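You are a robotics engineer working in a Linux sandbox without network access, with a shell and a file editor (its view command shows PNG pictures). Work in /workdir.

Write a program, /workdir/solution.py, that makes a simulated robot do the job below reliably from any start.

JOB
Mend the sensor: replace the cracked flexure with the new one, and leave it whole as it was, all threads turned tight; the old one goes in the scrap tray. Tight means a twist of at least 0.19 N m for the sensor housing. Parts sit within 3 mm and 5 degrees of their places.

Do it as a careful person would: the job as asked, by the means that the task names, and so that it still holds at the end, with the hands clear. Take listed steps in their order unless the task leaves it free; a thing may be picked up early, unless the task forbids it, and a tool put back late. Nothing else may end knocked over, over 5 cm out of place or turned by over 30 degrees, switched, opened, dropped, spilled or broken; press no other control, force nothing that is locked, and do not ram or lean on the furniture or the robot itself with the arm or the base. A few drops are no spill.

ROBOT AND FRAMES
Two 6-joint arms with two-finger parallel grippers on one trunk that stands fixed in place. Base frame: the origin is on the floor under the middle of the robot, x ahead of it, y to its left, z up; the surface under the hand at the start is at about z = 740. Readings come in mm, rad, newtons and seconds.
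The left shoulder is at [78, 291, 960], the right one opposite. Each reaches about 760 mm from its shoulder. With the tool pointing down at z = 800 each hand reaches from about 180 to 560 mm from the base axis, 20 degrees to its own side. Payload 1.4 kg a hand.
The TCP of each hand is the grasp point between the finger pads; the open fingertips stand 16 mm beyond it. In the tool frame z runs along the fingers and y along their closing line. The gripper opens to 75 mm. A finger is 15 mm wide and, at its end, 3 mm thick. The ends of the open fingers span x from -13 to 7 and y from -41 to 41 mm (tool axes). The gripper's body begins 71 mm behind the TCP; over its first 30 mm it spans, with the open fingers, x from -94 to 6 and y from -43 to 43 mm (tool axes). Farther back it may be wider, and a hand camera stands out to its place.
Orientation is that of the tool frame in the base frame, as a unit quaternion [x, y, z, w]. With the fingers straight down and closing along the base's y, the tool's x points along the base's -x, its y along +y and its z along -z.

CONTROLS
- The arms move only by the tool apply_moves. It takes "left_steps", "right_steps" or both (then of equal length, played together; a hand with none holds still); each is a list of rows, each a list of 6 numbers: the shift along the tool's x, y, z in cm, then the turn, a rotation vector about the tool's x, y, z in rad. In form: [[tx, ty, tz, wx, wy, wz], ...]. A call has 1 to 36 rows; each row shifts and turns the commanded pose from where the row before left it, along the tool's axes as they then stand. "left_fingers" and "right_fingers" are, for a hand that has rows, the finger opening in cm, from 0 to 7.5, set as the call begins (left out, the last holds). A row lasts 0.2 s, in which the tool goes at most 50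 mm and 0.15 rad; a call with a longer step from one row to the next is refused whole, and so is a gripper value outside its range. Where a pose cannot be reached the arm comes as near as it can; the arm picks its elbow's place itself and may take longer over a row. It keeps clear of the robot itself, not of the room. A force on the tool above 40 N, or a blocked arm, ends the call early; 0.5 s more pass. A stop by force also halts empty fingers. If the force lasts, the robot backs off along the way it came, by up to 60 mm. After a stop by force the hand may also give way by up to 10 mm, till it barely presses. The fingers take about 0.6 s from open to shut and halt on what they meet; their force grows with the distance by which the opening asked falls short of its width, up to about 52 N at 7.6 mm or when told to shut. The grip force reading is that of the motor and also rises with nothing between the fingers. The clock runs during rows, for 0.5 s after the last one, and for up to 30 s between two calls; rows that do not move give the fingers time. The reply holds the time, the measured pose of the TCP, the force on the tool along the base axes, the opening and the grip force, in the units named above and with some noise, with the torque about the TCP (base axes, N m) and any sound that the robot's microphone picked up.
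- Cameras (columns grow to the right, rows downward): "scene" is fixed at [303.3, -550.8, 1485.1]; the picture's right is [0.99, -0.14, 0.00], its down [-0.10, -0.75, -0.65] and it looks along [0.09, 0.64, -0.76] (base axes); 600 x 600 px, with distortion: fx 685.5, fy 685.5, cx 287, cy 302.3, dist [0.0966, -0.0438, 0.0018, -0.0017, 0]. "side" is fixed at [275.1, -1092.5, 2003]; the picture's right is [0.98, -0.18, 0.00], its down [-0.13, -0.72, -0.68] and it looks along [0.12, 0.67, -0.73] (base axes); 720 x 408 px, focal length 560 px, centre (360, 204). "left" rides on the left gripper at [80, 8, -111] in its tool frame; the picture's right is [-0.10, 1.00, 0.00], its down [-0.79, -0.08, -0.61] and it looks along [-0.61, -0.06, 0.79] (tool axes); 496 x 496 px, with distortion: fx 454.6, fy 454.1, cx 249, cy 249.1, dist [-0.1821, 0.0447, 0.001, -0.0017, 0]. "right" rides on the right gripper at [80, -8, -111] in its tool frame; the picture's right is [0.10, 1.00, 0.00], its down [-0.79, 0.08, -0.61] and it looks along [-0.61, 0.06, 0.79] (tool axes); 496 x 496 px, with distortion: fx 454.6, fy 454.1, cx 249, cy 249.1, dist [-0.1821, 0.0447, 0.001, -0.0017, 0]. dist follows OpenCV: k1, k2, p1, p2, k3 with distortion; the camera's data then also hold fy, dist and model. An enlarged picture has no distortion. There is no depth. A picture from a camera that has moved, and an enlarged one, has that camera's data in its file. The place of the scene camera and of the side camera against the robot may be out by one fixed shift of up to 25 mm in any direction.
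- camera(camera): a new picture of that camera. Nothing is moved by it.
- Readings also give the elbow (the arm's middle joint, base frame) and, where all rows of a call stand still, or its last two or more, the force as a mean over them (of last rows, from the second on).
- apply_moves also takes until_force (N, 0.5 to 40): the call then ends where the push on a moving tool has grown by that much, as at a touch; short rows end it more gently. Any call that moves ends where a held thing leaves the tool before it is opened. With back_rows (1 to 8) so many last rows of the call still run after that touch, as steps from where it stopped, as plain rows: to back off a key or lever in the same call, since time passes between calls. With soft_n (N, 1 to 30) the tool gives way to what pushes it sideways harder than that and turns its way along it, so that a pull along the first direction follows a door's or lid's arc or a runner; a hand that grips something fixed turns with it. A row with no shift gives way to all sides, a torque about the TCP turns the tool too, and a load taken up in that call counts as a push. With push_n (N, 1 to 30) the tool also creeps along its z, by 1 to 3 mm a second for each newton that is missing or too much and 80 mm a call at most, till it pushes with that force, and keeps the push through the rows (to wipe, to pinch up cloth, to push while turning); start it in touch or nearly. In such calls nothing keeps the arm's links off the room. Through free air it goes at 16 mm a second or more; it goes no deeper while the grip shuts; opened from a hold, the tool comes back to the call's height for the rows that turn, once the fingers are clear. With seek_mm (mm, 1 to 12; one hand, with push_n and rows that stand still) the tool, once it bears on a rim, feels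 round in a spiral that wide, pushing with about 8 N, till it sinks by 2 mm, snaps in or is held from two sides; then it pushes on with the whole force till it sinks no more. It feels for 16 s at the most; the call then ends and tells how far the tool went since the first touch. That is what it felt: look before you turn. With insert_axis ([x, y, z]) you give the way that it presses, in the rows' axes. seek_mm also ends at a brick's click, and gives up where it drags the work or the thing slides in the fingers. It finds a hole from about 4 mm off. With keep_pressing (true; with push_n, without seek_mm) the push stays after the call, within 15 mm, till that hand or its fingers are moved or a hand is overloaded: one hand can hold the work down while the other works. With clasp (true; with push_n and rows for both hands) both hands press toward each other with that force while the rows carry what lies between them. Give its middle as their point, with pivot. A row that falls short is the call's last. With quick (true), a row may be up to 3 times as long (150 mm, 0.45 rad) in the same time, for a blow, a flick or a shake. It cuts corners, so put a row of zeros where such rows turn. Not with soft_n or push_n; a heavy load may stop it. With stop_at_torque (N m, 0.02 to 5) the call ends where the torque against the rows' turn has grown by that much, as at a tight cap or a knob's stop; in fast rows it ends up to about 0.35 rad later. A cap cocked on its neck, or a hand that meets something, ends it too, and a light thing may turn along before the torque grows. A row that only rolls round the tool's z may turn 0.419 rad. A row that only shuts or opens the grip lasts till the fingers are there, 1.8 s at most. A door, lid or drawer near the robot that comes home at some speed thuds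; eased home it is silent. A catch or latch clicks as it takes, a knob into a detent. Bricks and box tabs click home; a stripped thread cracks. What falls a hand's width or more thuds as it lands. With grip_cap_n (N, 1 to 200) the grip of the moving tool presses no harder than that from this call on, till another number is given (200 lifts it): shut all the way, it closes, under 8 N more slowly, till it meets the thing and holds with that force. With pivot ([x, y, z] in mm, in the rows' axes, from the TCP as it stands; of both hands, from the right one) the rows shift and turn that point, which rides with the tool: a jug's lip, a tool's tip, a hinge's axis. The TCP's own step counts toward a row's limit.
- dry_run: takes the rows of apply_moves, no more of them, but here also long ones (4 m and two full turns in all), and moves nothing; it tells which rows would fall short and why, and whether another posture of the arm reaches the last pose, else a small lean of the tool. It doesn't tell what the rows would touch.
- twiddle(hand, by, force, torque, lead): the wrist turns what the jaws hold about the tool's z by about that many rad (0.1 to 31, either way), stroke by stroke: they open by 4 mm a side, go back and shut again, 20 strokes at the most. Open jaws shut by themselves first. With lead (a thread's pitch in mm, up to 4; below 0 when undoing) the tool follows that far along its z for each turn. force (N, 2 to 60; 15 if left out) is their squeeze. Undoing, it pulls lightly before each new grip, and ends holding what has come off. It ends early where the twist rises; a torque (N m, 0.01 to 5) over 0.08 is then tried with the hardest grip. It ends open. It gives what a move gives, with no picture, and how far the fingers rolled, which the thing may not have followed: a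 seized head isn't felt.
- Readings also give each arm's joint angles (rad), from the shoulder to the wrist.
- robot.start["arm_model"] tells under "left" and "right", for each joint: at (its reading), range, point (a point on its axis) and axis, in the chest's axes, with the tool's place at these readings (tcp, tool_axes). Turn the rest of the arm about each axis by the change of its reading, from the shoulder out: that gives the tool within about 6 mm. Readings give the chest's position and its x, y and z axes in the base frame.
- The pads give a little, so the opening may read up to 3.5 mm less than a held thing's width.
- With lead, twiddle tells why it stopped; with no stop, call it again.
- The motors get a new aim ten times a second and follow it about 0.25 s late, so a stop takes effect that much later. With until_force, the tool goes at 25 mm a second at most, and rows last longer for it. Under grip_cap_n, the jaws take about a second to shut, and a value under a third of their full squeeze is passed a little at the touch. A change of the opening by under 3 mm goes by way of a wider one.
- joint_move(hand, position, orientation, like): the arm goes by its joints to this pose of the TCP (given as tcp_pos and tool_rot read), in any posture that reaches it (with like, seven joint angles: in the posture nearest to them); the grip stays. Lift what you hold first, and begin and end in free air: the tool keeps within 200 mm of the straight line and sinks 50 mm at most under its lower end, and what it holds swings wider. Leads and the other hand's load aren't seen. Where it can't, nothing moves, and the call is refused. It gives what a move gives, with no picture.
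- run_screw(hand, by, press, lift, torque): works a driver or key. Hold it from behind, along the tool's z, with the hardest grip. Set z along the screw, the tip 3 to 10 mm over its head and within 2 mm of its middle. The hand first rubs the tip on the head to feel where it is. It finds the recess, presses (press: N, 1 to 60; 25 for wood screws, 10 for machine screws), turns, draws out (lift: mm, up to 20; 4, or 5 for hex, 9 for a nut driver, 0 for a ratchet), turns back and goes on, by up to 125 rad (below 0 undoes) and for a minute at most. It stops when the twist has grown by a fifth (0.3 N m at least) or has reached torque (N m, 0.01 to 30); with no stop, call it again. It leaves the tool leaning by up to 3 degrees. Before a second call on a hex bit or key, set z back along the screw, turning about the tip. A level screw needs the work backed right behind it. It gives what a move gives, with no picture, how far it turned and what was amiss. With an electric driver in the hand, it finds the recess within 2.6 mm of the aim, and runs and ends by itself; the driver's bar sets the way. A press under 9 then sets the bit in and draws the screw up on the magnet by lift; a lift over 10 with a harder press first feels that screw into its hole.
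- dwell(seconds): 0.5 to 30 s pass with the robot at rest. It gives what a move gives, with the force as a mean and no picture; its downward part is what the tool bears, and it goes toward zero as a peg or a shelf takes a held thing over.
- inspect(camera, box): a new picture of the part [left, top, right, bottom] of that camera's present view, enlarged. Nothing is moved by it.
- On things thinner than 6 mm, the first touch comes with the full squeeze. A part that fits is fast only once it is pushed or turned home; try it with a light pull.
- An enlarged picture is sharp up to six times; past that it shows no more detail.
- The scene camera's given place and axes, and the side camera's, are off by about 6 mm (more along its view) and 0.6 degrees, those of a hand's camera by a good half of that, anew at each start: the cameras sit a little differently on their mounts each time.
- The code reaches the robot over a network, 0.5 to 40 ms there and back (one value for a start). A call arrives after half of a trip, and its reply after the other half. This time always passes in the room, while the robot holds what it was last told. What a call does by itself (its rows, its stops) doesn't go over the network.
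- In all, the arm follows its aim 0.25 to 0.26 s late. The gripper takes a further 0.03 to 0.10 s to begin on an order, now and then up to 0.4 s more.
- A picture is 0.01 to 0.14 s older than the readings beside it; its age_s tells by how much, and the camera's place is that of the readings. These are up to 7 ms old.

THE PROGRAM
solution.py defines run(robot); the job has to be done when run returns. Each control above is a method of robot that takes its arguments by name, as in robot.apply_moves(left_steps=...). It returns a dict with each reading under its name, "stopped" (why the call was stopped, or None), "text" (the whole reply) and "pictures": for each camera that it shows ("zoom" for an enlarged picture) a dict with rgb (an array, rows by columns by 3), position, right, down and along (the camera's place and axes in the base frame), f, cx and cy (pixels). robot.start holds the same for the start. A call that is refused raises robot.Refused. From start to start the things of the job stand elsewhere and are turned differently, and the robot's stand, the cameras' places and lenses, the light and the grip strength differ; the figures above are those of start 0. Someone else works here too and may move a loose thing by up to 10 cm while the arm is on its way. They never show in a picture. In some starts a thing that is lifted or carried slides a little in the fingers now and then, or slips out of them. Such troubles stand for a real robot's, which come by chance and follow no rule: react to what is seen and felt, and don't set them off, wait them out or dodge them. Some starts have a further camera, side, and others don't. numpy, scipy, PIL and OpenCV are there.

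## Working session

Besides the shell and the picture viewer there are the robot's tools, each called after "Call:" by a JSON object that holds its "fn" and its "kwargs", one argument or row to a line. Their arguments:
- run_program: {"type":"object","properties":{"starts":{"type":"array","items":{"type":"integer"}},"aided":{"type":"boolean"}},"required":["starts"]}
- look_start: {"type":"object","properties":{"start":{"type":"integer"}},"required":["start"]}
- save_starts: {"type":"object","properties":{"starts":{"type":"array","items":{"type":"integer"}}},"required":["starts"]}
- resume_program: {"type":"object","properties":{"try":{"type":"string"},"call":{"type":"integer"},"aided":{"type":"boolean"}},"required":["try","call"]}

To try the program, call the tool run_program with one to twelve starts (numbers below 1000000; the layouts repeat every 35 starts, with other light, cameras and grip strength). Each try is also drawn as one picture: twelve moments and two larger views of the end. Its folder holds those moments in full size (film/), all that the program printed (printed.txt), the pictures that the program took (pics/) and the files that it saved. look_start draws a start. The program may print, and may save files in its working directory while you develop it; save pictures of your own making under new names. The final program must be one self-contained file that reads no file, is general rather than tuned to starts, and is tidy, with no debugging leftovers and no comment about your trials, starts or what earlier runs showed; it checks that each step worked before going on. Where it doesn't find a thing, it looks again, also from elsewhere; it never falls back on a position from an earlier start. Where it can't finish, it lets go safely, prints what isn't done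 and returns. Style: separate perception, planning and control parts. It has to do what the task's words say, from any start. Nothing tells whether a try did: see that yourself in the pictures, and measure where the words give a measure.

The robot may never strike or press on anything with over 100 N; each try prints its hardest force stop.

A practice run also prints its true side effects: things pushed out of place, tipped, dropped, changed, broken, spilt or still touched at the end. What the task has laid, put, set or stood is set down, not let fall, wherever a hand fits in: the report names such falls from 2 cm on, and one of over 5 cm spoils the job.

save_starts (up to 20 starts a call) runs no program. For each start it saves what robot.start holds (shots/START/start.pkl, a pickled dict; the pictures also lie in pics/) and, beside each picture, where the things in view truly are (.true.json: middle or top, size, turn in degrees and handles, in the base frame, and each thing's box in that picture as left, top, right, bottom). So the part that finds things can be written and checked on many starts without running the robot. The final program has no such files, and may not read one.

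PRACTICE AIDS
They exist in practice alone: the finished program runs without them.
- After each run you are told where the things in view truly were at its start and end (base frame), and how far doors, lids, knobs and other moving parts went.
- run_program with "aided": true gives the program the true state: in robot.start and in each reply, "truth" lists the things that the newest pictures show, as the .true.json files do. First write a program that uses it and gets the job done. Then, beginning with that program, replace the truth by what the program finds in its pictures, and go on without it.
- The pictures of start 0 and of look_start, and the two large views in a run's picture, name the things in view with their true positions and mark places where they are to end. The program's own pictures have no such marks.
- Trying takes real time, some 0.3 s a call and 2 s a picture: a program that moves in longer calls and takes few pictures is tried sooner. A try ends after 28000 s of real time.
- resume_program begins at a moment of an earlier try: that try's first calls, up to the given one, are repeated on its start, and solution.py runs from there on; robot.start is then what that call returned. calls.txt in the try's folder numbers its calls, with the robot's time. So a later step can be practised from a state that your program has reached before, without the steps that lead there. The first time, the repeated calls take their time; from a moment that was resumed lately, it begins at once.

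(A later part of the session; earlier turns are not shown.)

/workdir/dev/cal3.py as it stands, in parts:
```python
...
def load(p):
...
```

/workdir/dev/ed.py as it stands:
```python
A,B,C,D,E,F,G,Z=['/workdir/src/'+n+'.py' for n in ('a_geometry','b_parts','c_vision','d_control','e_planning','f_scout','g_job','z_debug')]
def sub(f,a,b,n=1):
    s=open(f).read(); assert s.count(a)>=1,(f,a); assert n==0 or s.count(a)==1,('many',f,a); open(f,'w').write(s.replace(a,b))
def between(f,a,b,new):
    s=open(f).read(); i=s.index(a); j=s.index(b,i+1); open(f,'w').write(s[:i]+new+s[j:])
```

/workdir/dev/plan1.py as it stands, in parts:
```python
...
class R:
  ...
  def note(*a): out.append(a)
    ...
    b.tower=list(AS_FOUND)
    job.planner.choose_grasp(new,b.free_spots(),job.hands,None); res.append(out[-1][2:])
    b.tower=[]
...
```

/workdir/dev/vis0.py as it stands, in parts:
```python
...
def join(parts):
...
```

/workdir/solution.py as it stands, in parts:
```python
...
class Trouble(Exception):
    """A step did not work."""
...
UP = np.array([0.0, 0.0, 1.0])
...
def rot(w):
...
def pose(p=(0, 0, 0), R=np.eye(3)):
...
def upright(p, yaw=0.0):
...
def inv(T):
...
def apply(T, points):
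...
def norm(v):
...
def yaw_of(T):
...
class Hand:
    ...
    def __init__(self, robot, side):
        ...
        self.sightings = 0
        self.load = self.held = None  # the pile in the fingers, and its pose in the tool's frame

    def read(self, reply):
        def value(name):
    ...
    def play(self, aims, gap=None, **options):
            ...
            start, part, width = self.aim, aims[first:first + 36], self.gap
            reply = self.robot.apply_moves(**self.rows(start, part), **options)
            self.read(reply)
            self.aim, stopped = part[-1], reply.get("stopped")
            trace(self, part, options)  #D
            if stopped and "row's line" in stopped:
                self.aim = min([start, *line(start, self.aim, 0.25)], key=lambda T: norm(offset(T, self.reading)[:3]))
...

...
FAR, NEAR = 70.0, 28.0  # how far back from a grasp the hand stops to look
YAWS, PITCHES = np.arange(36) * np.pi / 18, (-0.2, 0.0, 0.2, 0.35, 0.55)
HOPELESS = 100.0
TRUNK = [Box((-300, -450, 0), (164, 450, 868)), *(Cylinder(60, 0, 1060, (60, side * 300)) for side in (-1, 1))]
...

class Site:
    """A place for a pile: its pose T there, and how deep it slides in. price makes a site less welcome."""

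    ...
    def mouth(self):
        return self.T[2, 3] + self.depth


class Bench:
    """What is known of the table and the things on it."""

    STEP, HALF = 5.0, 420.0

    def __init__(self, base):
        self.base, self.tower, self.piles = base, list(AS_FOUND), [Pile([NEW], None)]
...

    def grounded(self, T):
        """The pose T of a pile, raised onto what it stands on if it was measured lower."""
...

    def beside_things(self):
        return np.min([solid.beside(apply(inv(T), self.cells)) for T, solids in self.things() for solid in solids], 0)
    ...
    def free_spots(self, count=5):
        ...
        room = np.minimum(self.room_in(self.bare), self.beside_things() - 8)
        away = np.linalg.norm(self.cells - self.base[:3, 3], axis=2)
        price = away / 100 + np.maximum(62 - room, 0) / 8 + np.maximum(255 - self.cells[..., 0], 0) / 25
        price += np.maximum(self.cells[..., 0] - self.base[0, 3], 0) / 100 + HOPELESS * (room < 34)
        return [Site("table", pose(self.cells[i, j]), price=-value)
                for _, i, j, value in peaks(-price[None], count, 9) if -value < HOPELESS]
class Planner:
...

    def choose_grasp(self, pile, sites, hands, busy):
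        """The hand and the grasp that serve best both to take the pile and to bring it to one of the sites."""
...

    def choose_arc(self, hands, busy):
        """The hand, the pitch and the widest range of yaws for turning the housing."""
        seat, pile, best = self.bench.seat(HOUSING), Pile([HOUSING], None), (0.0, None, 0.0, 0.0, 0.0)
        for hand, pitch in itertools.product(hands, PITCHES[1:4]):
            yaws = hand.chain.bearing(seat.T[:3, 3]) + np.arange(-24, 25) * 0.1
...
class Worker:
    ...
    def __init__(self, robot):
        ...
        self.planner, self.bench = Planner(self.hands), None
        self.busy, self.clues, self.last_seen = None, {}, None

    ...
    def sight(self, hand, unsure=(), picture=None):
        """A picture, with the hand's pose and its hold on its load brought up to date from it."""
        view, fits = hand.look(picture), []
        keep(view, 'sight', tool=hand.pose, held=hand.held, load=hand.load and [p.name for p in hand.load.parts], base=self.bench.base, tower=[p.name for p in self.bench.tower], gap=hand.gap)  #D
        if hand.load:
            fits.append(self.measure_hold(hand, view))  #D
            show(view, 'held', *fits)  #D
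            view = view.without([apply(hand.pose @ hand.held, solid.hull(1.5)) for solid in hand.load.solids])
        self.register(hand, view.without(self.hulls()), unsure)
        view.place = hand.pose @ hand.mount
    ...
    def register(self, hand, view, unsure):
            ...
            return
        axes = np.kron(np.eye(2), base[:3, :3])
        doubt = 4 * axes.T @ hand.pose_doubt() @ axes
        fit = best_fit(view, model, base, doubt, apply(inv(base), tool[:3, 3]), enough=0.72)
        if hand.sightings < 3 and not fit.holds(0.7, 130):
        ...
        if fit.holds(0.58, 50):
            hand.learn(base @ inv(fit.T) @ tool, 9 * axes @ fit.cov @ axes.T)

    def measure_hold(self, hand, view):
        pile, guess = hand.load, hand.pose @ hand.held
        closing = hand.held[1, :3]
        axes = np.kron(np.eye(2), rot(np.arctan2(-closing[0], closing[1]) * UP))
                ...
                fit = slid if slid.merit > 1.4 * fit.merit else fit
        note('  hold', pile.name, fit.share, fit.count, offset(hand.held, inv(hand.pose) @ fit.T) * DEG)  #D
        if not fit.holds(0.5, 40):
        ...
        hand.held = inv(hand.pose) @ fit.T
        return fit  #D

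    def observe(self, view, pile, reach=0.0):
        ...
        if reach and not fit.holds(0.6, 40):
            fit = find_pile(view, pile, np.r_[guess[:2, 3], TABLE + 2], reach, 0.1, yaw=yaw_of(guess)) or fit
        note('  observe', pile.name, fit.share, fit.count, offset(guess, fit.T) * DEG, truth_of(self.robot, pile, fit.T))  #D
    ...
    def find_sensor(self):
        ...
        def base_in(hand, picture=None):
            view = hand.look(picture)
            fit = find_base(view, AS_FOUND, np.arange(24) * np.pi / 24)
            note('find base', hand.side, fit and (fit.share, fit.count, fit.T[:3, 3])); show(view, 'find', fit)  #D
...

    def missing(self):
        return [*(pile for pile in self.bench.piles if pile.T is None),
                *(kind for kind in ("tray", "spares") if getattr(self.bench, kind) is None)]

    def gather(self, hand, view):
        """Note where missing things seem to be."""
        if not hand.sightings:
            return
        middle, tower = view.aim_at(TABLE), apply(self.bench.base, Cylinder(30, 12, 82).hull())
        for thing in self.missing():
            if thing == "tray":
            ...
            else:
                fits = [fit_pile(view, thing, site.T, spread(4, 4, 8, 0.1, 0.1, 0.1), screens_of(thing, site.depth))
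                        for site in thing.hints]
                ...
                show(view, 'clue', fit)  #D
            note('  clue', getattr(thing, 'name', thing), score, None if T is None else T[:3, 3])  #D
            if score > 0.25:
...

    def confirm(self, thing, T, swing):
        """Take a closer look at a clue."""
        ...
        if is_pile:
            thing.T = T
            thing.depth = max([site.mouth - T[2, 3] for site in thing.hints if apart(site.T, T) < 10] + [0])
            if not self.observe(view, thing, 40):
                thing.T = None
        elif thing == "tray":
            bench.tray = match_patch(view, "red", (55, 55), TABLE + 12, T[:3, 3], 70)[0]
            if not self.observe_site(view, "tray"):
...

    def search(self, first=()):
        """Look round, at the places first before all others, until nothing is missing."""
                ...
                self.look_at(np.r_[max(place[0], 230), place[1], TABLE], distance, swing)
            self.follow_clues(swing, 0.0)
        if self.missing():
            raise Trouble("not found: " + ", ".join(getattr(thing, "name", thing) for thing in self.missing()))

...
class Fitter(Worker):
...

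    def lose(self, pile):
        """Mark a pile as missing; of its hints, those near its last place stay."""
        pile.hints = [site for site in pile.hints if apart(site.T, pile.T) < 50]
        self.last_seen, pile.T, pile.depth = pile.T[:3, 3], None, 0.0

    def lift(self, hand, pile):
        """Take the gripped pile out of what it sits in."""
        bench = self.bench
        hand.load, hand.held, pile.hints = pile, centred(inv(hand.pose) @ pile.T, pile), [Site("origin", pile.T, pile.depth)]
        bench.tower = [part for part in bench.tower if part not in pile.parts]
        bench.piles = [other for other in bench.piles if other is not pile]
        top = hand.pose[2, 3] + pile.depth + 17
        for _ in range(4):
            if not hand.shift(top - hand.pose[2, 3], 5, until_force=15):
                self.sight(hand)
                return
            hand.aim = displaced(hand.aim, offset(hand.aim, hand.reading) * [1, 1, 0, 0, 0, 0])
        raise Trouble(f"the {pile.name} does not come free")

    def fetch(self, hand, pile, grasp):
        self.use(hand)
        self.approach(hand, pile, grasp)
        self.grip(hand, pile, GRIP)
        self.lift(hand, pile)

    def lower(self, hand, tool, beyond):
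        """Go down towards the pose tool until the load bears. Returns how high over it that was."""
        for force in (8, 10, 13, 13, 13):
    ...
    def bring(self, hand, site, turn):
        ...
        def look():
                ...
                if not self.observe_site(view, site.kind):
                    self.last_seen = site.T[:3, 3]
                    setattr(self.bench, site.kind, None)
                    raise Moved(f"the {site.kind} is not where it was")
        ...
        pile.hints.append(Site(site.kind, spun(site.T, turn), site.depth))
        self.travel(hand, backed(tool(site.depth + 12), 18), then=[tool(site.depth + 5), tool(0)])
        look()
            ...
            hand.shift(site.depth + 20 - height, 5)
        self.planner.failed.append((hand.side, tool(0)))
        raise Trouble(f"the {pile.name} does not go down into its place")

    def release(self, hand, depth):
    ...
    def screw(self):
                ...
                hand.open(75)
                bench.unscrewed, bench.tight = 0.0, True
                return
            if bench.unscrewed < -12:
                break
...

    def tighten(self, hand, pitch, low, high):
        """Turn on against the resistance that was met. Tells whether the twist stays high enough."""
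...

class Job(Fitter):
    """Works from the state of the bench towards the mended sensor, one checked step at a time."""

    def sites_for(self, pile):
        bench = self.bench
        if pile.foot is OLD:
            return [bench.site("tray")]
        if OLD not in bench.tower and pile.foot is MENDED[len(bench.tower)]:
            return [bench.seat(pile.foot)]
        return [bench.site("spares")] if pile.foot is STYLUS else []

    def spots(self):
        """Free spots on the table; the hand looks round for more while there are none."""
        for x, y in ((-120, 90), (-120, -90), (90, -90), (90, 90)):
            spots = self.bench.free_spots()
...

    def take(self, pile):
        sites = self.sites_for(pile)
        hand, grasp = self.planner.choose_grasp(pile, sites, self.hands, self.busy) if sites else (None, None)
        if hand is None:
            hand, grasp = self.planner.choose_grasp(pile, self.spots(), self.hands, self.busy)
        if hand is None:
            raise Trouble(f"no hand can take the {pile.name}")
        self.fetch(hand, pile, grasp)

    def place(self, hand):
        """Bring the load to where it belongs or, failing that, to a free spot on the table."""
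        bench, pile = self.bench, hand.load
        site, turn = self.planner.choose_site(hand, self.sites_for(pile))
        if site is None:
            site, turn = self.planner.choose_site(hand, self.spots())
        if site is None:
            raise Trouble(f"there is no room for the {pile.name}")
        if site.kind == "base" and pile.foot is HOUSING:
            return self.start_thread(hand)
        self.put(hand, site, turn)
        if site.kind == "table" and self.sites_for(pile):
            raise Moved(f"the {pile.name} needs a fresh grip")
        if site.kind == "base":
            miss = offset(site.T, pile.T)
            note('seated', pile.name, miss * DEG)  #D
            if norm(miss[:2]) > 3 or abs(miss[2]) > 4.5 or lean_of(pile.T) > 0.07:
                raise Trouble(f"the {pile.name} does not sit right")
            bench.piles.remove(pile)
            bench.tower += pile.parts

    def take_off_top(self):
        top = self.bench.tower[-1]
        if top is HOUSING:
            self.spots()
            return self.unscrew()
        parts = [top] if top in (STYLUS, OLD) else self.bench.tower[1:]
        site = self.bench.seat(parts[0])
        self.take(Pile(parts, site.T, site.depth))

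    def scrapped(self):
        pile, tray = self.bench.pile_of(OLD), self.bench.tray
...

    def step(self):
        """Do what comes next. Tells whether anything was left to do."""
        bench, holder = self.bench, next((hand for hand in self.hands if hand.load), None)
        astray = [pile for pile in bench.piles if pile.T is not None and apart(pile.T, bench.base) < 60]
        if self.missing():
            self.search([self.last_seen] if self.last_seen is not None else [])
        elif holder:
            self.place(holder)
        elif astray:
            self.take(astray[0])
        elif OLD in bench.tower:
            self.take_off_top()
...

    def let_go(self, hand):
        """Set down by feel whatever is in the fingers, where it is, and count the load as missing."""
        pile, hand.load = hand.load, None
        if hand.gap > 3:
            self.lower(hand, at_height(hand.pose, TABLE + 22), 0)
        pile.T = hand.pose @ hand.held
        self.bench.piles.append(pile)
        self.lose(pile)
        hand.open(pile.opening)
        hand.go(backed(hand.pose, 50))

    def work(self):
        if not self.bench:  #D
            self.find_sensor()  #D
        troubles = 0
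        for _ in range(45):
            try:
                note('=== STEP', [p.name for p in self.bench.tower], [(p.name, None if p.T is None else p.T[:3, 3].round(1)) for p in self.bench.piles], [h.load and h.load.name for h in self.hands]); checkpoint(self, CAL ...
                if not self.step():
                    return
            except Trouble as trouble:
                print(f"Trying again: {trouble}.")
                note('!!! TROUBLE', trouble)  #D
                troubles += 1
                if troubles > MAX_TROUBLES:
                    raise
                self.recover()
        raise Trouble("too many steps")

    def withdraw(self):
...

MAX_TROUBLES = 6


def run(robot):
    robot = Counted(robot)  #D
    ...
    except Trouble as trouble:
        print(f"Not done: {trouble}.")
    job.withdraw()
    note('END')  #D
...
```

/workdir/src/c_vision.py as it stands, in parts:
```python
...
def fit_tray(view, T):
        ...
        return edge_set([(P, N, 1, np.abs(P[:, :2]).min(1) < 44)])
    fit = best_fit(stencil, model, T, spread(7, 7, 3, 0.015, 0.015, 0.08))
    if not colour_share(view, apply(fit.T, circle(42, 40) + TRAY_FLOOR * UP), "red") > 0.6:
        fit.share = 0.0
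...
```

View /tmp/m.png

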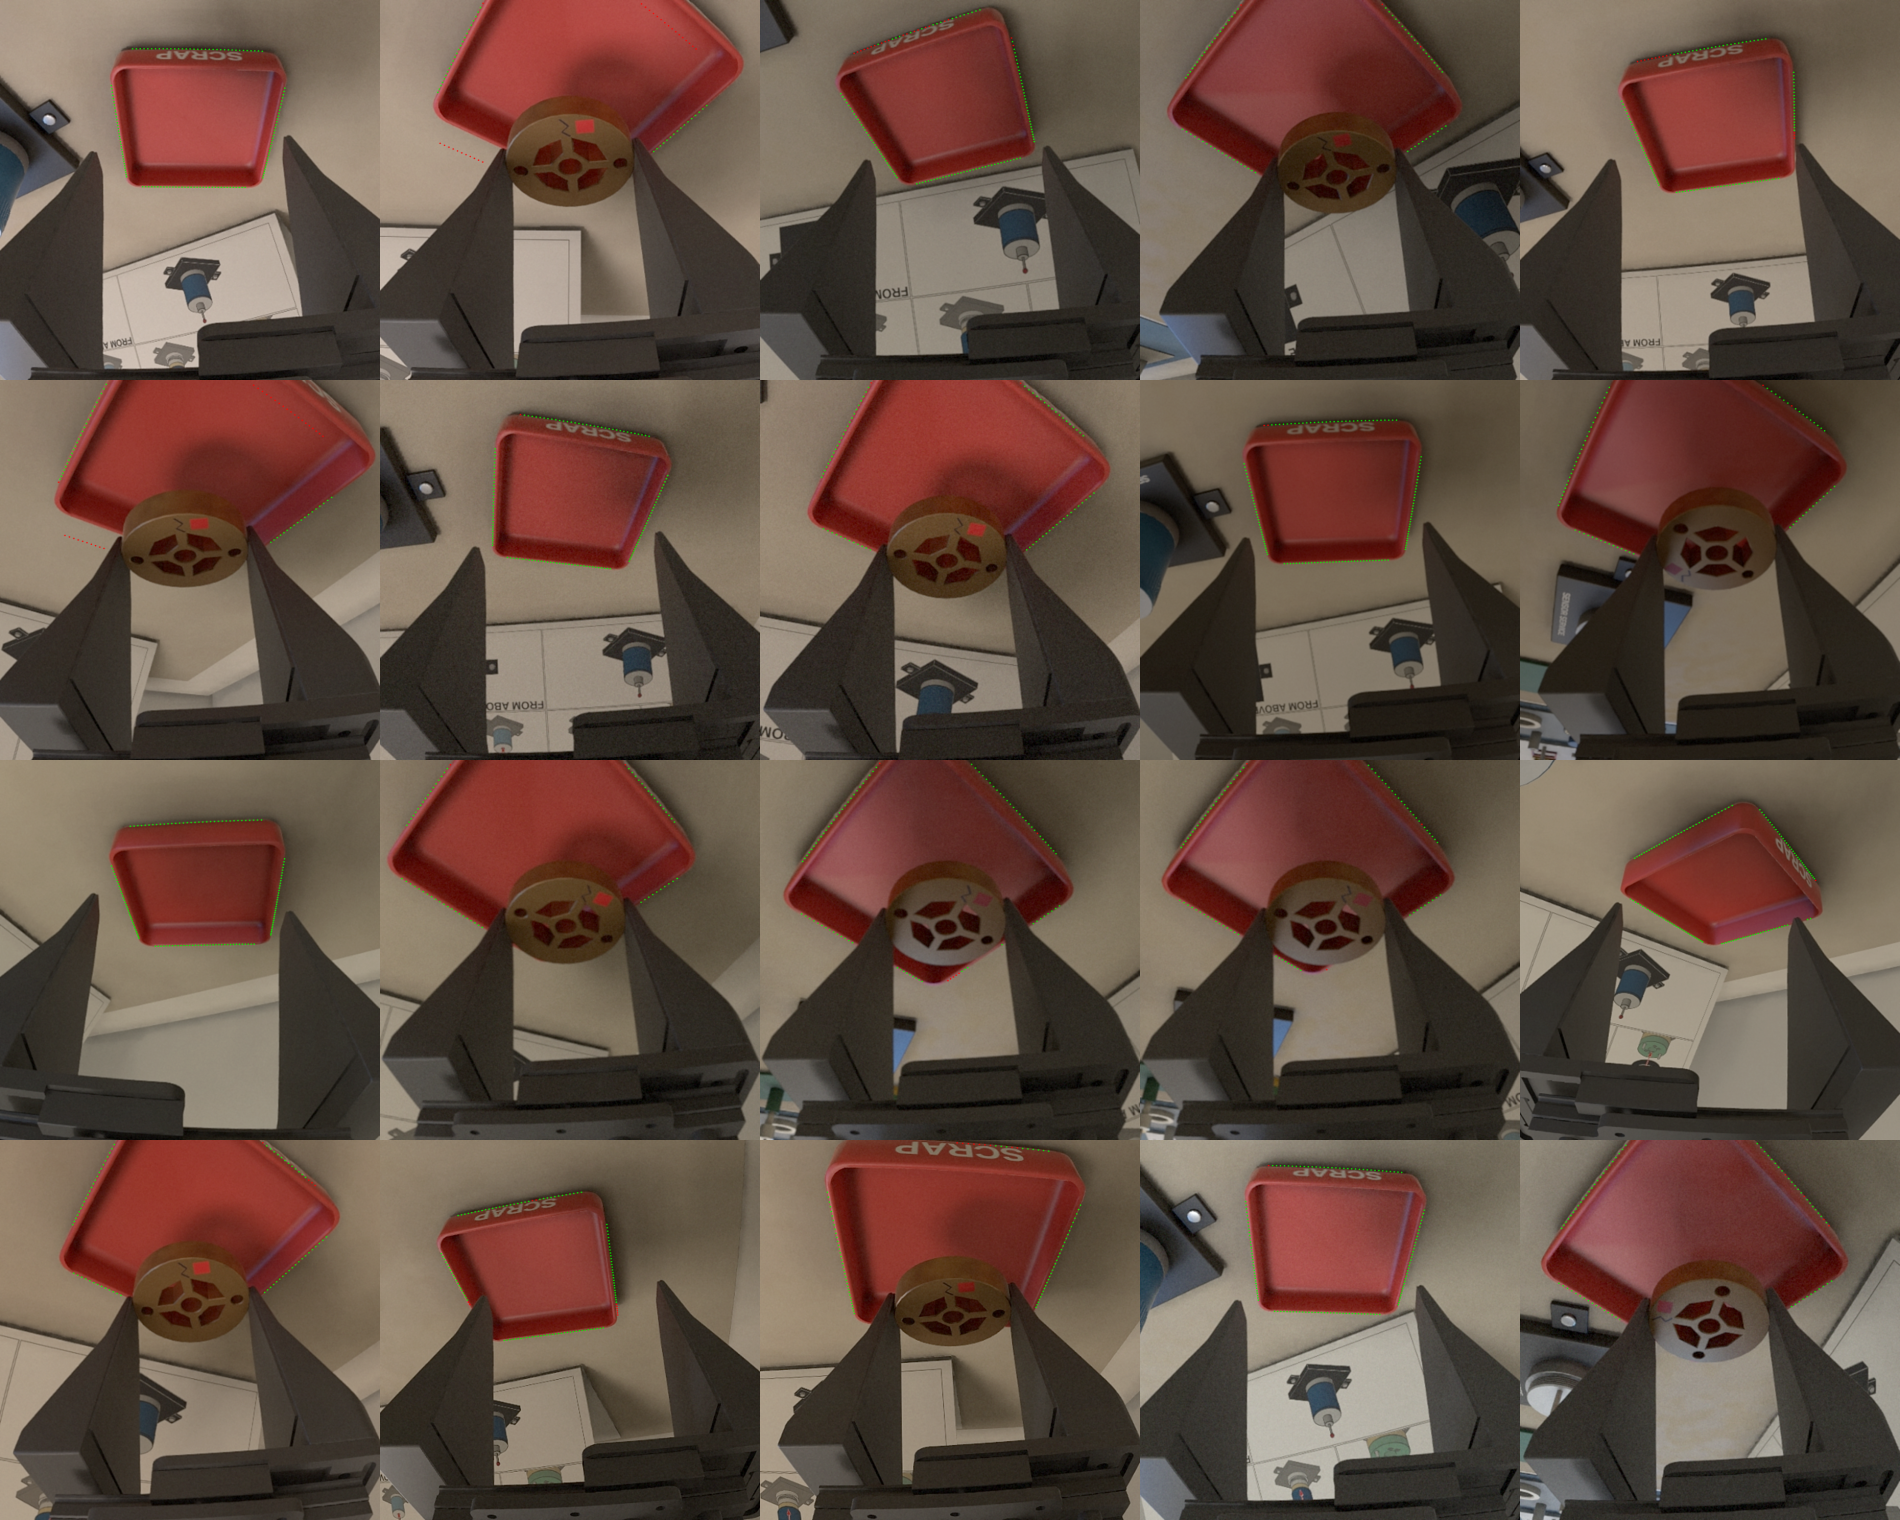

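```bash
cd /workdir && cat > /tmp/e.py <<'E'
exec(open('/workdir/dev/ed.py').read())
sub(C,'''    fit = best_fit(stencil, model, T, spread(7, 7, 3, 0.015, 0.015, 0.08))
''','''    doubt = spread(8, 8, 3, 0.015, 0.015, 0.08)
    fit = best_of([Fit(stencil, model, T, doubt, reaches) for reaches in (WIDE, (45, 30, 20, *WIDE))])
''')
# ---------------- control
sub(D,'''        self.load = self.held = None  # the pile in the fingers, and its pose in the tool's frame
''','''        self.load = self.held = None  # the pile in the fingers, and its pose in the tool's frame
        self.blind = False  # whether the load is felt, but not recognised in the picture
''')
sub(D,'''            reply = self.robot.apply_moves(**self.rows(start, part), **options)
''','''            try:
                reply = self.robot.apply_moves(**self.rows(start, part), **options)
            except self.robot.Refused as refusal:
                raise Trouble(f"a move of the {self.side} hand was refused: {refusal}") from refusal
''')
# ---------------- planning
sub(E,'''YAWS, PITCHES = np.arange(36) * np.pi / 18, (-0.2, 0.0, 0.2, 0.35, 0.55)
''','''YAWS, PITCHES = np.arange(36) * np.pi / 18, np.array([-0.5, -0.35, -0.2, 0.0, 0.2, 0.35, 0.55, 0.7])
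SLANTS = np.array([-0.7, -0.6, -0.5, -0.4, 0.5, 0.6, 0.7, 0.8, 0.9])  # pitches for standing up what lies on its side
''')
sub(E,'''class Site:
''','''def grasps_of(part, T):
    """Grasps of a part at the pose T, a row for each pitch and a column for each of YAWS, and their prices.

    A part on its side is taken with the fingers leaning towards its foot, so that the wrist can stand it up.
    """
    if lean_of(T) < 1.0:
        rows, price = [grasp_of(part, 0, pitch) for pitch in PITCHES], 3 * np.abs(PITCHES - 0.25)[:, None] + 0 * YAWS
    else:
        radius, towards_foot = part.body.radius, np.arctan2(-T[1, 2], -T[0, 2])
        frame = inv(T) @ upright(apply(T, part.middle) - (part.tip + min(radius - 3, 10)) * UP, towards_foot)
        rows = [frame @ grasp_of(part, np.pi * (pitch < 0), pitch) for pitch in SLANTS]
        price = 5 * np.abs(np.abs(SLANTS) - 0.7)[:, None] + HOPELESS * (YAWS > 0)
    return np.array([upright((0, 0, 0), yaw) @ grasp for grasp in rows for yaw in YAWS]), price


class Site:
''')
sub(E,'''        return self.T[2, 3] + self.depth

''','''        return self.T[2, 3] + self.depth

    def turns(self, pile):
        """The columns of YAWS by which a pile may be turned here. A stack goes back on the pins as it was."""
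        if self.kind == "base" and pile.foot.pinned:
            return [0] if len(pile.parts) > 1 else [0, len(YAWS) // 2]
        return list(range(len(YAWS)))

''')
between(E,'    def grounded(','    def beside_things(','''    def floor(self, point):
        """The height of the table, or of the fixture on it, under a point."""
        tops = [solids[0].top for T, solids in self.fixtures() if solids[0].beside(apply(inv(T), point)) < 0]
        return TABLE + max(tops, default=0)

    def grounded(self, pile, T):
        """The pose T of a pile, raised onto what it rests on if it was measured lower."""
        hull = apply(T, pile.hull())
        lowest = hull[hull[:, 2].argmin()]
        return raised(T, max(0, min(self.floor(lowest), self.floor(T[:3, 3])) - lowest[2] - 1))

    def astray(self):
        """The piles that lie on the base or, after a fall, on something else, the highest first."""
        def on_something(pile):
            underside = T_of[pile][2, 3] + pile.foot.body.radius * np.sin(lean_of(pile.T))
            return pile.fallen and pile.foot.pinned and underside > self.floor(pile.T[:3, 3]) + 7

        T_of = {pile: pile.T for pile in self.piles if pile.T is not None}
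        return sorted((pile for pile, T in T_of.items() if apart(T, self.base) < 60 or on_something(pile)),
                      key=lambda pile: -pile.T[2, 3])

    def things(self, but=None):
        """Poses and solids of all that is known, or feared, to stand on the table."""
        things = self.fixtures()
        for pile in (pile for pile in self.piles if pile is not but):
            for T in [site.T for site in pile.hints] if pile.T is None else [self.grounded(pile, pile.T)]:
                hull, middle = apply(T, pile.hull()), apply(T, pile.height / 2 * UP) * [1, 1, 0]
                radius = np.linalg.norm((hull - middle)[:, :2], axis=1).max()
                things.append((pose(middle), [Cylinder(radius, 0, hull[:, 2].max())]))
        return things

    def away_from(self, point):
        return np.linalg.norm((self.cells - point)[..., :2], axis=2)

    def on_table(self, point):
        """Whether bare table or known things surround a point, as they don't a picture on the leaflet."""
        around = np.abs(self.away_from(point) - 50) < 10
        return around.any() and (self.bare | (self.beside_things() < 14))[around].mean() > 0.3

''')
sub(E,'''        def on_something(pile):
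            underside = T_of[pile][2, 3] + pile.foot.body.radius * np.sin(lean_of(pile.T))
            return pile.fallen and pile.foot.pinned and underside > self.floor(pile.T[:3, 3]) + 7

        T_of = {pile: pile.T for pile in self.piles if pile.T is not None}
        return sorted((pile for pile, T in T_of.items() if apart(T, self.base) < 60 or on_something(pile)),
                      key=lambda pile: -pile.T[2, 3])
''','''        def propped(pile):
            underside = pile.T[2, 3] + pile.foot.body.radius * np.sin(lean_of(pile.T))
            return pile.fallen and pile.foot.pinned and underside > self.floor(pile.T[:3, 3]) + 7

        piles = sorted((pile for pile in self.piles if pile.T is not None), key=lambda pile: -pile.T[2, 3])
        return [pile for pile in piles if apart(pile.T, self.base) < 60 or propped(pile)]
''')
sub(E,'''        away = np.linalg.norm(self.cells - self.base[:3, 3], axis=2)
        price = away / 100 + np.maximum(62 - room, 0) / 8 + np.maximum(255 - self.cells[..., 0], 0) / 25
        price += np.maximum(self.cells[..., 0] - self.base[0, 3], 0) / 100 + HOPELESS * (room < 34)
''','''        price = self.away_from(self.base[:3, 3]) / 100 + np.maximum(62 - room, 0) / 8 + HOPELESS * (room < 34)
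        price += np.maximum(255 - self.cells[..., 0], 0) / 25 + np.maximum(self.cells[..., 0] - self.base[0, 3], 0) / 100
''')
between(E,'    def choose_grasp(','    def choose_arc(','''    def taking(self, hand, pile):
        """The grasps of a pile where it lies, and the table of their costs."""
        T = self.bench.grounded(pile, pile.T)
        grasps, cost = grasps_of(pile.foot, T)
        open_ = cost < HOPELESS
        cost[open_] += self.cost(hand, pile, T, grasps[open_.ravel()], pile.depth)
        return grasps, cost

    def hems_in(self, other, pile):
        """Whether the pile would be much harder to take if the other one were on the bench too."""
        without = min(self.taking(hand, pile)[1].min() for hand in self.hands)
        self.bench.piles.append(other)
        beside = min(self.taking(hand, pile)[1].min() for hand in self.hands)
        self.bench.piles.remove(other)
        note('hems in', without, beside)  #D
        return beside > without + 2.5

    def choose_grasp(self, pile, sites, busy):
        """The hand and the grasp that serve best both to take the pile and to bring it to one of the sites."""
        best = (HOPELESS, None, None)
        for hand in self.hands:
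            grasps, take = self.taking(hand, pile)
            for site in sites if take.min() < best[0] else ():
                bring = self.cost(hand, pile, self.bench.grounded(pile, site.T), grasps, site.depth).reshape(take.shape)
                bring = np.min([np.roll(bring, -turn, 1) for turn in site.turns(pile)], 0)
                total = (take + bring).ravel() + site.price + 2.0 * (hand is not busy)
                best = min(best, (total.min(), hand, grasps[total.argmin()]), key=lambda choice: choice[0])
        note('grasp', pile.name, best[0], best[1] and best[1].side, best[1] and np.degrees(np.arcsin(-best[2][2, 0])))  #D
        return best[1:]

    def choose_site(self, hand, sites, yaw=None):
        """The site for what the hand holds, and by how much the pile is to be turned in it."""
        pile, best = hand.load, (HOPELESS, None, None)
        for site in sites:
            turns = YAWS[site.turns(pile)]
            grasps = np.array([spun(pose(3 * UP), turn) for turn in turns]) @ inv(hand.held)
            cost = self.cost(hand, pile, self.bench.grounded(pile, site.T), grasps, site.depth) + site.price
            cost += 0.3 * np.abs(wrap(yaw_of(site.T @ grasps) - (yaw_of(hand.pose) if yaw is None else yaw)))
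            best = min(best, (cost.min(), site, turns[cost.argmin()]), key=lambda choice: choice[0])
        note('site', pile.name, best[0], best[1] and (best[1].kind, best[1].T[:3, 3], best[2]))  #D
        return best[1:]

''')
sub(E,"itertools.product(hands, PITCHES[1:4])","itertools.product(hands, (0.0, 0.2, 0.35))")
# ---------------- scout
sub(F,"self.busy, self.clues, self.last_seen = None, {}, None","self.busy, self.clues, self.last_seen = None, {}, []")
sub(F,'''        if hand.load:
            fits.append(self.measure_hold(hand, view))  #D
            self.measure_hold(hand, view)  #F
            show(view, 'held', *fits)  #D
''','''        if hand.load and not hand.blind:
            self.measure_hold(hand, view)
        if hand.load:
''')
sub(F,"        view, fits = hand.look(picture), []\n","        view = hand.look(picture)\n")
sub(F,"        return fit  #D\n","        show(view, 'held', fit)  #D\n")
sub(F,'''        axes = np.kron(np.eye(2), base[:3, :3])
        doubt = 4 * axes.T @ hand.pose_doubt() @ axes
''','''        doubt = 4 * turned(hand.pose_doubt(), base[:3, :3].T)
''')
sub(F,"9 * axes @ fit.cov @ axes.T","9 * turned(fit.cov, base[:3, :3])")
between(F,'        closing = hand.held[1, :3]','        note(\'  hold','''        axes = rot(yaw_of(hand.pose) * UP)
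        fit = fit_pile(view, pile, guess, turned(spread(0.4, 0.3, 1.5, 0.008, 0.02, 0.03), axes), tries=1)
        for slide in range(0, int(pile.height - pile.foot.tip), 8):
            if fit.share < 0.7:
                other = fit_pile(view, pile, raised(guess, -slide), turned(spread(4, 1.5, 6, 0.04, 0.15, 0.15), axes))
                fit = other if other.merit > 1.4 * fit.merit else fit
''')
sub(F,"find_pile(view, pile, np.r_[guess[:2, 3], TABLE + 2], reach, 0.1, yaw=yaw_of(guess)) or fit","find_pile(view, pile, guess[:3, 3], reach, yaw_of(guess)) or fit")
between(F,'    def missing(','    def gather(','''    def missing(self):
        return [*(pile for pile in self.bench.piles if pile.T is None),
                *(kind for kind in ("tray", "spares") if getattr(self.bench, kind) is None)]

    def must_search(self):
        """Lost parts wait while a hand is full, or while something lies astray that may cover them."""
        wait = self.bench.astray() or any(hand.load for hand in self.hands)
        return any(not (wait and isinstance(thing, Pile)) for thing in self.missing())

''')
between(F,'                fits = [fit_pile(view, thing, site.T','            note(\'  clue','''                fits = [*self.at_hints(view, thing), find_pile(view.without([tower, *self.hulls()]), thing, middle, 260)]
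                fit = best_of([fit for fit in fits if fit and self.bench.on_table(fit.T[:3, 3])])
                T, score = (fit.T, fit.share - 0.15) if fit and fit.count > 30 else (None, 0)
                show(view, 'clue', fit)  #D
''')
sub(F,'''    def confirm(self''','''    def at_hints(self, view, pile):
        """Fits of a lost pile in, or on the mouth of, the site that it came from or was meant for."""
        view = view.without(self.hulls())
        for site in pile.hints:
            for rise in {0, site.depth * pile.foot.pinned}:
                doubt = spread(4, 4, 8, 0.1, 0.1, 0.1)
                fit = fit_pile(view, pile, raised(site.T, rise), doubt, screens_of(pile, site.depth))
                if fit.T[2, 3] > site.T[2, 3] - 7 and colours_match(view, pile, fit.T):
                    yield fit

    def confirm(self''')
between(F,'            thing.T = T\n','        elif thing == "tray":\n            bench.tray =','''            in_socket = thing.foot is STYLUS and lean_of(T) < 0.3
            depths = [site.mouth - T[2, 3] for site in thing.hints if apart(site.T, T) < 25]
            thing.T, thing.depth = T, max([(SOCKET.high - SOCKET.low) * in_socket, *depths])
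            if not (self.observe(view, thing, 40) and colours_match(view.without(self.hulls(thing)), thing, thing.T)):
                thing.T = None
''')
between(F,'    def search(','            self.follow_clues(swing, 0.0)','''    def search(self):
        """Look round, first where things were last seen, until there is something to go on with."""
        around = [(-130, 0), (-90, -190), (-90, 190), (70, -170), (70, 170), (110, 0), (-190, -230), (-190, 230)]
        places = [*self.last_seen[::-1][:2], *(self.bench.base[:3, 3] + [x, y, 0] for x, y in around)]
        for swing, distance in ((0.0, 340), (0.8, 280), (-0.8, 280)):
            for place in places:
                self.follow_clues(swing, 0.42)
                if not self.must_search():
                    return
                self.look_at(np.r_[max(place[0], 230), place[1], TABLE], distance, swing)
''')
sub(F,'''        if self.missing():
            raise Trouble("not found''','''        if self.must_search():
            raise Trouble("not found''')
# ---------------- job
between(G,'    def lose(','    def fetch(','''    def lose(self, pile):
        """Count each part of a pile as missing; of the hints, those near its last place stay."""
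        bench, hints = self.bench, [site for site in pile.hints if apart(site.T, pile.T) < 50]
        bench.piles = [other for other in bench.piles if other is not pile]
        bench.bare &= bench.away_from(pile.T[:3, 3]) > 200
        self.last_seen.append(pile.T[:3, 3])
        for part in pile.parts[::-1]:
            rise = part.seat - pile.foot.seat
            sites = [Site(site.kind, raised(site.T, rise), max(0, site.depth - rise)) for site in hints]
            bench.piles.append(Pile([part], None, hints=sites, fallen=True))

    def lift(self, hand, pile):
        """Take the gripped pile out of what it sits in."""
        bench = self.bench
        hand.load, hand.held = pile, centred(inv(hand.pose) @ pile.T, pile)
        pile.hints, pile.fallen, pile.misses = [Site("origin", pile.T, pile.depth)], False, 0
        bench.tower = [part for part in bench.tower if part not in pile.parts]
        bench.piles = [other for other in bench.piles if other is not pile]
        top = hand.pose[2, 3] + pile.depth + 17
        for _ in range(4):
            if not hand.shift(top - hand.pose[2, 3], 5, until_force=15):
                self.sight(hand)
                return
            hand.aim = displaced(hand.aim, offset(hand.aim, hand.reading) * [1, 1, 0, 0, 0, 0])
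        raise Trouble(f"the {pile.name} does not come free")

''')
sub(G,"                    self.last_seen = site.T[:3, 3]\n","                    self.last_seen.append(site.T[:3, 3])\n")
sub(G,'''        self.planner.failed.append((hand.side, tool(0)))
''','''        self.planner.failed.append((hand.side, tool(0)))
        pile.misses += 1
''')
sub(G,'''        self.travel(hand, backed(tool(site.depth + 12), 18), then''','''        inject(self, hand, backed(tool(site.depth + 12), 18))  #D
        self.travel(hand, backed(tool(site.depth + 12), 18), then''')
sub(G,'''                bench.unscrewed, bench.tight = 0.0, True
                return
''','''                return self.check_seat(hand)
''')
sub(G,'''    def tighten(self''','''    def check_seat(self, hand):
        """See that the tight housing has come all the way down; if not, take it off for a new start."""
        bench, pile = self.bench, Pile([HOUSING], raised(self.bench.base, HOUSING.seat))
        hand.go(backed(hand.pose, FAR))
        seen = self.observe(self.sight(hand, [HOUSING]), pile)
        high = pile.T[2, 3] - TABLE - HOUSING.seat
        note('housing seat', seen, high, np.degrees(lean_of(pile.T)), bench.unscrewed)  #D
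        if seen and high > 3.0 and bench.unscrewed > 6:
            self.unscrew()
            raise Trouble("the housing jammed before it was home")
        bench.unscrewed, bench.tight = 0.0, True

    def tighten(self''')
between(G,'    def sites_for(','    def spots(','''    def sites_for(self, pile):
        """Where a pile should go now; none if it is to wait on the table."""
        bench = self.bench
        if pile.foot is OLD:
            return [bench.site("tray")]
        due = OLD not in bench.tower and pile.foot is MENDED[len(bench.tower)] and pile.misses < 2
        due &= not any(other is not pile and apart(other.T, bench.base) < 60 for other in bench.astray())
        due &= bench.tight or HOUSING not in bench.tower
        return [bench.seat(pile.foot)] if due else [bench.site("spares")] if pile.foot is STYLUS else []

''')
between(G,'    def take(self','    def scrapped(','''    def take(self, pile):
        """Pick up a pile or, if it is hemmed in, one that stands in its way."""
        near = [other for other in self.bench.piles if other is not pile and other.T is not None
                and apart(other.T, pile.T) < 120 and not self.sites_for(other)]
        for wanted in [pile, *sorted(near, key=lambda other: apart(other.T, pile.T))]:
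            hand, grasp = self.planner.choose_grasp(wanted, self.sites_for(wanted), self.busy)
            if hand is None:
                hand, grasp = self.planner.choose_grasp(wanted, self.spots(), self.busy)
            if hand:
                return self.fetch(hand, wanted, grasp)
        if pile in self.bench.piles:
            self.lose(pile)
        raise Trouble(f"no hand can take the {pile.name}")

    def place(self, hand):
        """Bring the load to where it belongs or, failing that, to a free spot on the table."""
        bench, pile = self.bench, hand.load
        site, turn = self.planner.choose_site(hand, self.sites_for(pile))
        if site is None and pile.foot is STYLUS:
            site, turn = self.planner.choose_site(hand, [bench.site("spares")])
        if site is None:
            site, turn = self.planner.choose_site(hand, self.spots())
        if site is None:
            raise Trouble(f"there is no room for the {pile.name}")
        if site.kind == "base" and pile.foot is HOUSING:
            return self.start_thread(hand)
        self.put(hand, site, turn)
        if site.kind == "base":
            miss = offset(site.T, pile.T)
            note('seated', pile.name, miss * DEG)  #D
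            if norm(miss[:2]) > 3 or abs(miss[2]) > 4.5 or lean_of(pile.T) > 0.07:
                raise Trouble(f"the {pile.name} does not sit right")
            bench.piles.remove(pile)
            bench.tower += pile.parts
        elif pile.misses > 1 and len(pile.parts) > 1:
            self.lose(pile)  # its rings may have shifted on each other, so they go on one by one
        pile.misses = 0

    def take_off_top(self):
        bench = self.bench
        top, new, socket = bench.tower[-1], bench.pile_of(NEW), bench.site("spares")
        if top is HOUSING:
            self.spots()
            return self.unscrew()
        if top is STYLUS and self.planner.hems_in(Pile([STYLUS], socket.T), new):
            return self.take(new)
        parts = [top] if top in (STYLUS, OLD) else bench.tower[1:]
        site = bench.seat(parts[0])
        self.take(Pile(parts, site.T, site.depth))

''')
between(G,'    def step(self','        elif OLD in bench.tower:','''    def step(self):
        """Do what comes next. Tells whether anything was left to do."""
        bench, holder = self.bench, next((hand for hand in self.hands if hand.load), None)
        if self.must_search():
            self.search()
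        elif holder:
            self.place(holder)
        elif bench.astray():
            self.take(bench.astray()[0])
''')
between(G,'    def let_go(','    def work(','''    def let_go(self, hand):
        """Count the load as missing. What is still in the fingers is set down by feel on a free spot."""
        pile = hand.load
        pile.T = hand.pose @ hand.held
        self.lose(pile)
        if hand.gap > 3:
            hand.held, hand.blind = inv(hand.pose) @ raised(pile.T, pile.foot.tip - pile.height), True
            try:
                site, turn = self.planner.choose_site(hand, self.spots())
                if site:
                    self.travel(hand, raised(spun(site.T, turn), 15) @ inv(hand.held))
            except Trouble as trouble:
                print(f"The {pile.name} is set down where it is: {trouble}.")
            hand.load, hand.blind = None, False
            self.lower(hand, at_height(hand.pose, TABLE + 14), 0)
            self.last_seen.append(hand.pose[:3, 3])
        hand.load = None
        hand.open(pile.opening)
        hand.go(backed(hand.pose, 50))

    def undone(self):
        """What is still missing of the job, in words."""
        if self.bench is None or OLD in self.bench.tower:
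            return ["the cracked flexure is still in the sensor"]
        left = [f"the {part.name} is not fitted" for part in MENDED if part not in self.bench.tower]
        left += ["the housing is not tight"] * (not self.bench.tight)
        return left + ["the cracked flexure is not in the scrap tray"] * (not self.scrapped())

''')
sub(G,"        for _ in range(45):","        for _ in range(MAX_STEPS):")
sub(G,"\n\nMAX_TROUBLES = 6\n","")
sub(G,'''class Job(Fitter):''','''MAX_STEPS, MAX_TROUBLES = 120, 14


class Job(Fitter):''')
sub(G,'''        print(f"Not done: {trouble}.")
''','''        print(f"Given up: {trouble}. Not done: {'; '.join(job.undone())}.")
''')
open(Z,'a').write('''
INJECT = {}; SEEN = {}
def inject(job, hand, goal):
    name = hand.load.foot.name; SEEN[name] = SEEN.get(name, 0) + 1
    if (name, SEEN[name]) not in INJECT: return
    rng = np.random.default_rng(int(abs(goal[0, 3]) * 1000)); hand.start_afresh()
    aims = hand.aims(job.planner.routes(hand, goal)[0]); k = int(len(aims) * rng.uniform(*INJECT[name, SEEN[name]]))
    pile, gap = hand.load, hand.gap
    hand.play(aims[:max(k, 1)]); hand.load = None
    note('INJECT', name, hand.pose[:3, 3])
    try: hand.play(aims[k:k + 3], gap + 5); hand.play([hand.aim] * 5); hand.close(25)
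    finally: hand.load = pile
    raise Trouble('injected drop')
''')
E
python /tmp/e.py && sed -i 's/^\(.*\)\[ -n "$1" \] && echo "RESUME = .*$/\1[ -n "$1" ] \&\& echo "RESUME = '"'"'\/workdir\/$1'"'"'" >> solution.py; [ -n "$INJ" ] \&\& echo "INJECT = $INJ" >> solution.py; fi/' b.sh && cat b.sh && ./b.sh && sed -i 's/,job.hands,None); res.append(out\[-1\]\[2:\])/,None); res.append(out[-1][2:4])/' dev/plan1.py && python dev/plan1.py | tail -6; python dev/tray1.py | awk '$3<0.9'
```

```text
#!/bin/bash
# ./b.sh [state.pkl]  : development build;  ./b.sh final : tidy build
cd /workdir
if [ "$1" = final ]; then cat src/[a-y]_*.py | grep -v '#D$' | sed 's/  #F$//' > solution.py
else cat src/[a-z]_*.py | grep -v '#F$' > solution.py; [ -n "$1" ] && echo "RESUME = '/workdir/$1'" >> solution.py; [ -n "$INJ" ] && echo "INJECT = $INJ" >> solution.py; fi
python -m py_compile solution.py && wc -l solution.py; python -m pyflakes solution.py 2>/dev/null | head
2209 solution.py
14 [425.  90.] new [309.  96. 740.] socket [430. -75.] [(3.8, 'left'), (2.1, 'left'), (2.1, 'left'), (2.3, 'left')]
15 [375. -10.] new [ 222. -146.  746.] socket [ 296. -170.] [(4.8, 'right'), (3.4, 'right'), (7.0, 'right'), (2.1, 'right')]
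16 [425. -10.] new [ 254. -233.  746.] socket [ 348. -176.] [(3.5, 'right'), (2.1, 'right'), (2.1, 'right'), (2.1, 'right')]
17 [475. -10.] new [ 433. -156.  745.] socket [ 451. -209.] [(3.5, 'right'), (2.2, 'right'), (2.9, 'right'), (2.3, 'right')]
18 [375. -10.] new [243. -64. 740.] socket [ 380. -175.] [(4.2, 'left'), (2.8, 'left'), (2.8, 'left'), (2.1, 'right')]
19 [375.  90.] new [ 202. -129.  740.] socket [380. -75.] [(5.5, 'left'), (4.7, 'right'), (4.7, 'right'), (2.1, 'left')]
022_start11 17 0.87 122 [547.11 250.4  742.75] 1.5
022_start12 17 0.89 114 [481.47 203.09 741.6 ] 1.3
022_start17 176 0.89 75 [515.57 216.12 741.39] 0.2
022_start5 17 0.87 119 [445.49 193.06 738.45] 0.6
022_start8 17 0.88 123 [542.88 124.79 741.13] 1.6
022_start8 202 0.83 67 [548.34 119.13 737.35] 1.7
```

```bash
cd /workdir && python - <<'E'
exec(open('/workdir/dev/ed.py').read())
sub(Z,"    if (name, SEEN[name]) not in INJECT: return\n","    plan = INJECT[int(abs(job.robot.start['left_tcp_pos'][0]) * 10) % len(INJECT)] if INJECT else {}\n    if (name, SEEN[name]) not in plan: return\n")
sub(Z,"*INJECT[name, SEEN[name]]","*plan[name, SEEN[name]]")
E
INJ="[{('stylus',1):(.3,.8),('housing',2):(.2,.7)},{('housing',1):(.4,.8),('stylus',2):(.2,.7)},{('brass spacer',1):(.4,.8),('stylus',2):(.2,.7)}]" ./b.sh
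```

```text
2211 solution.py
```

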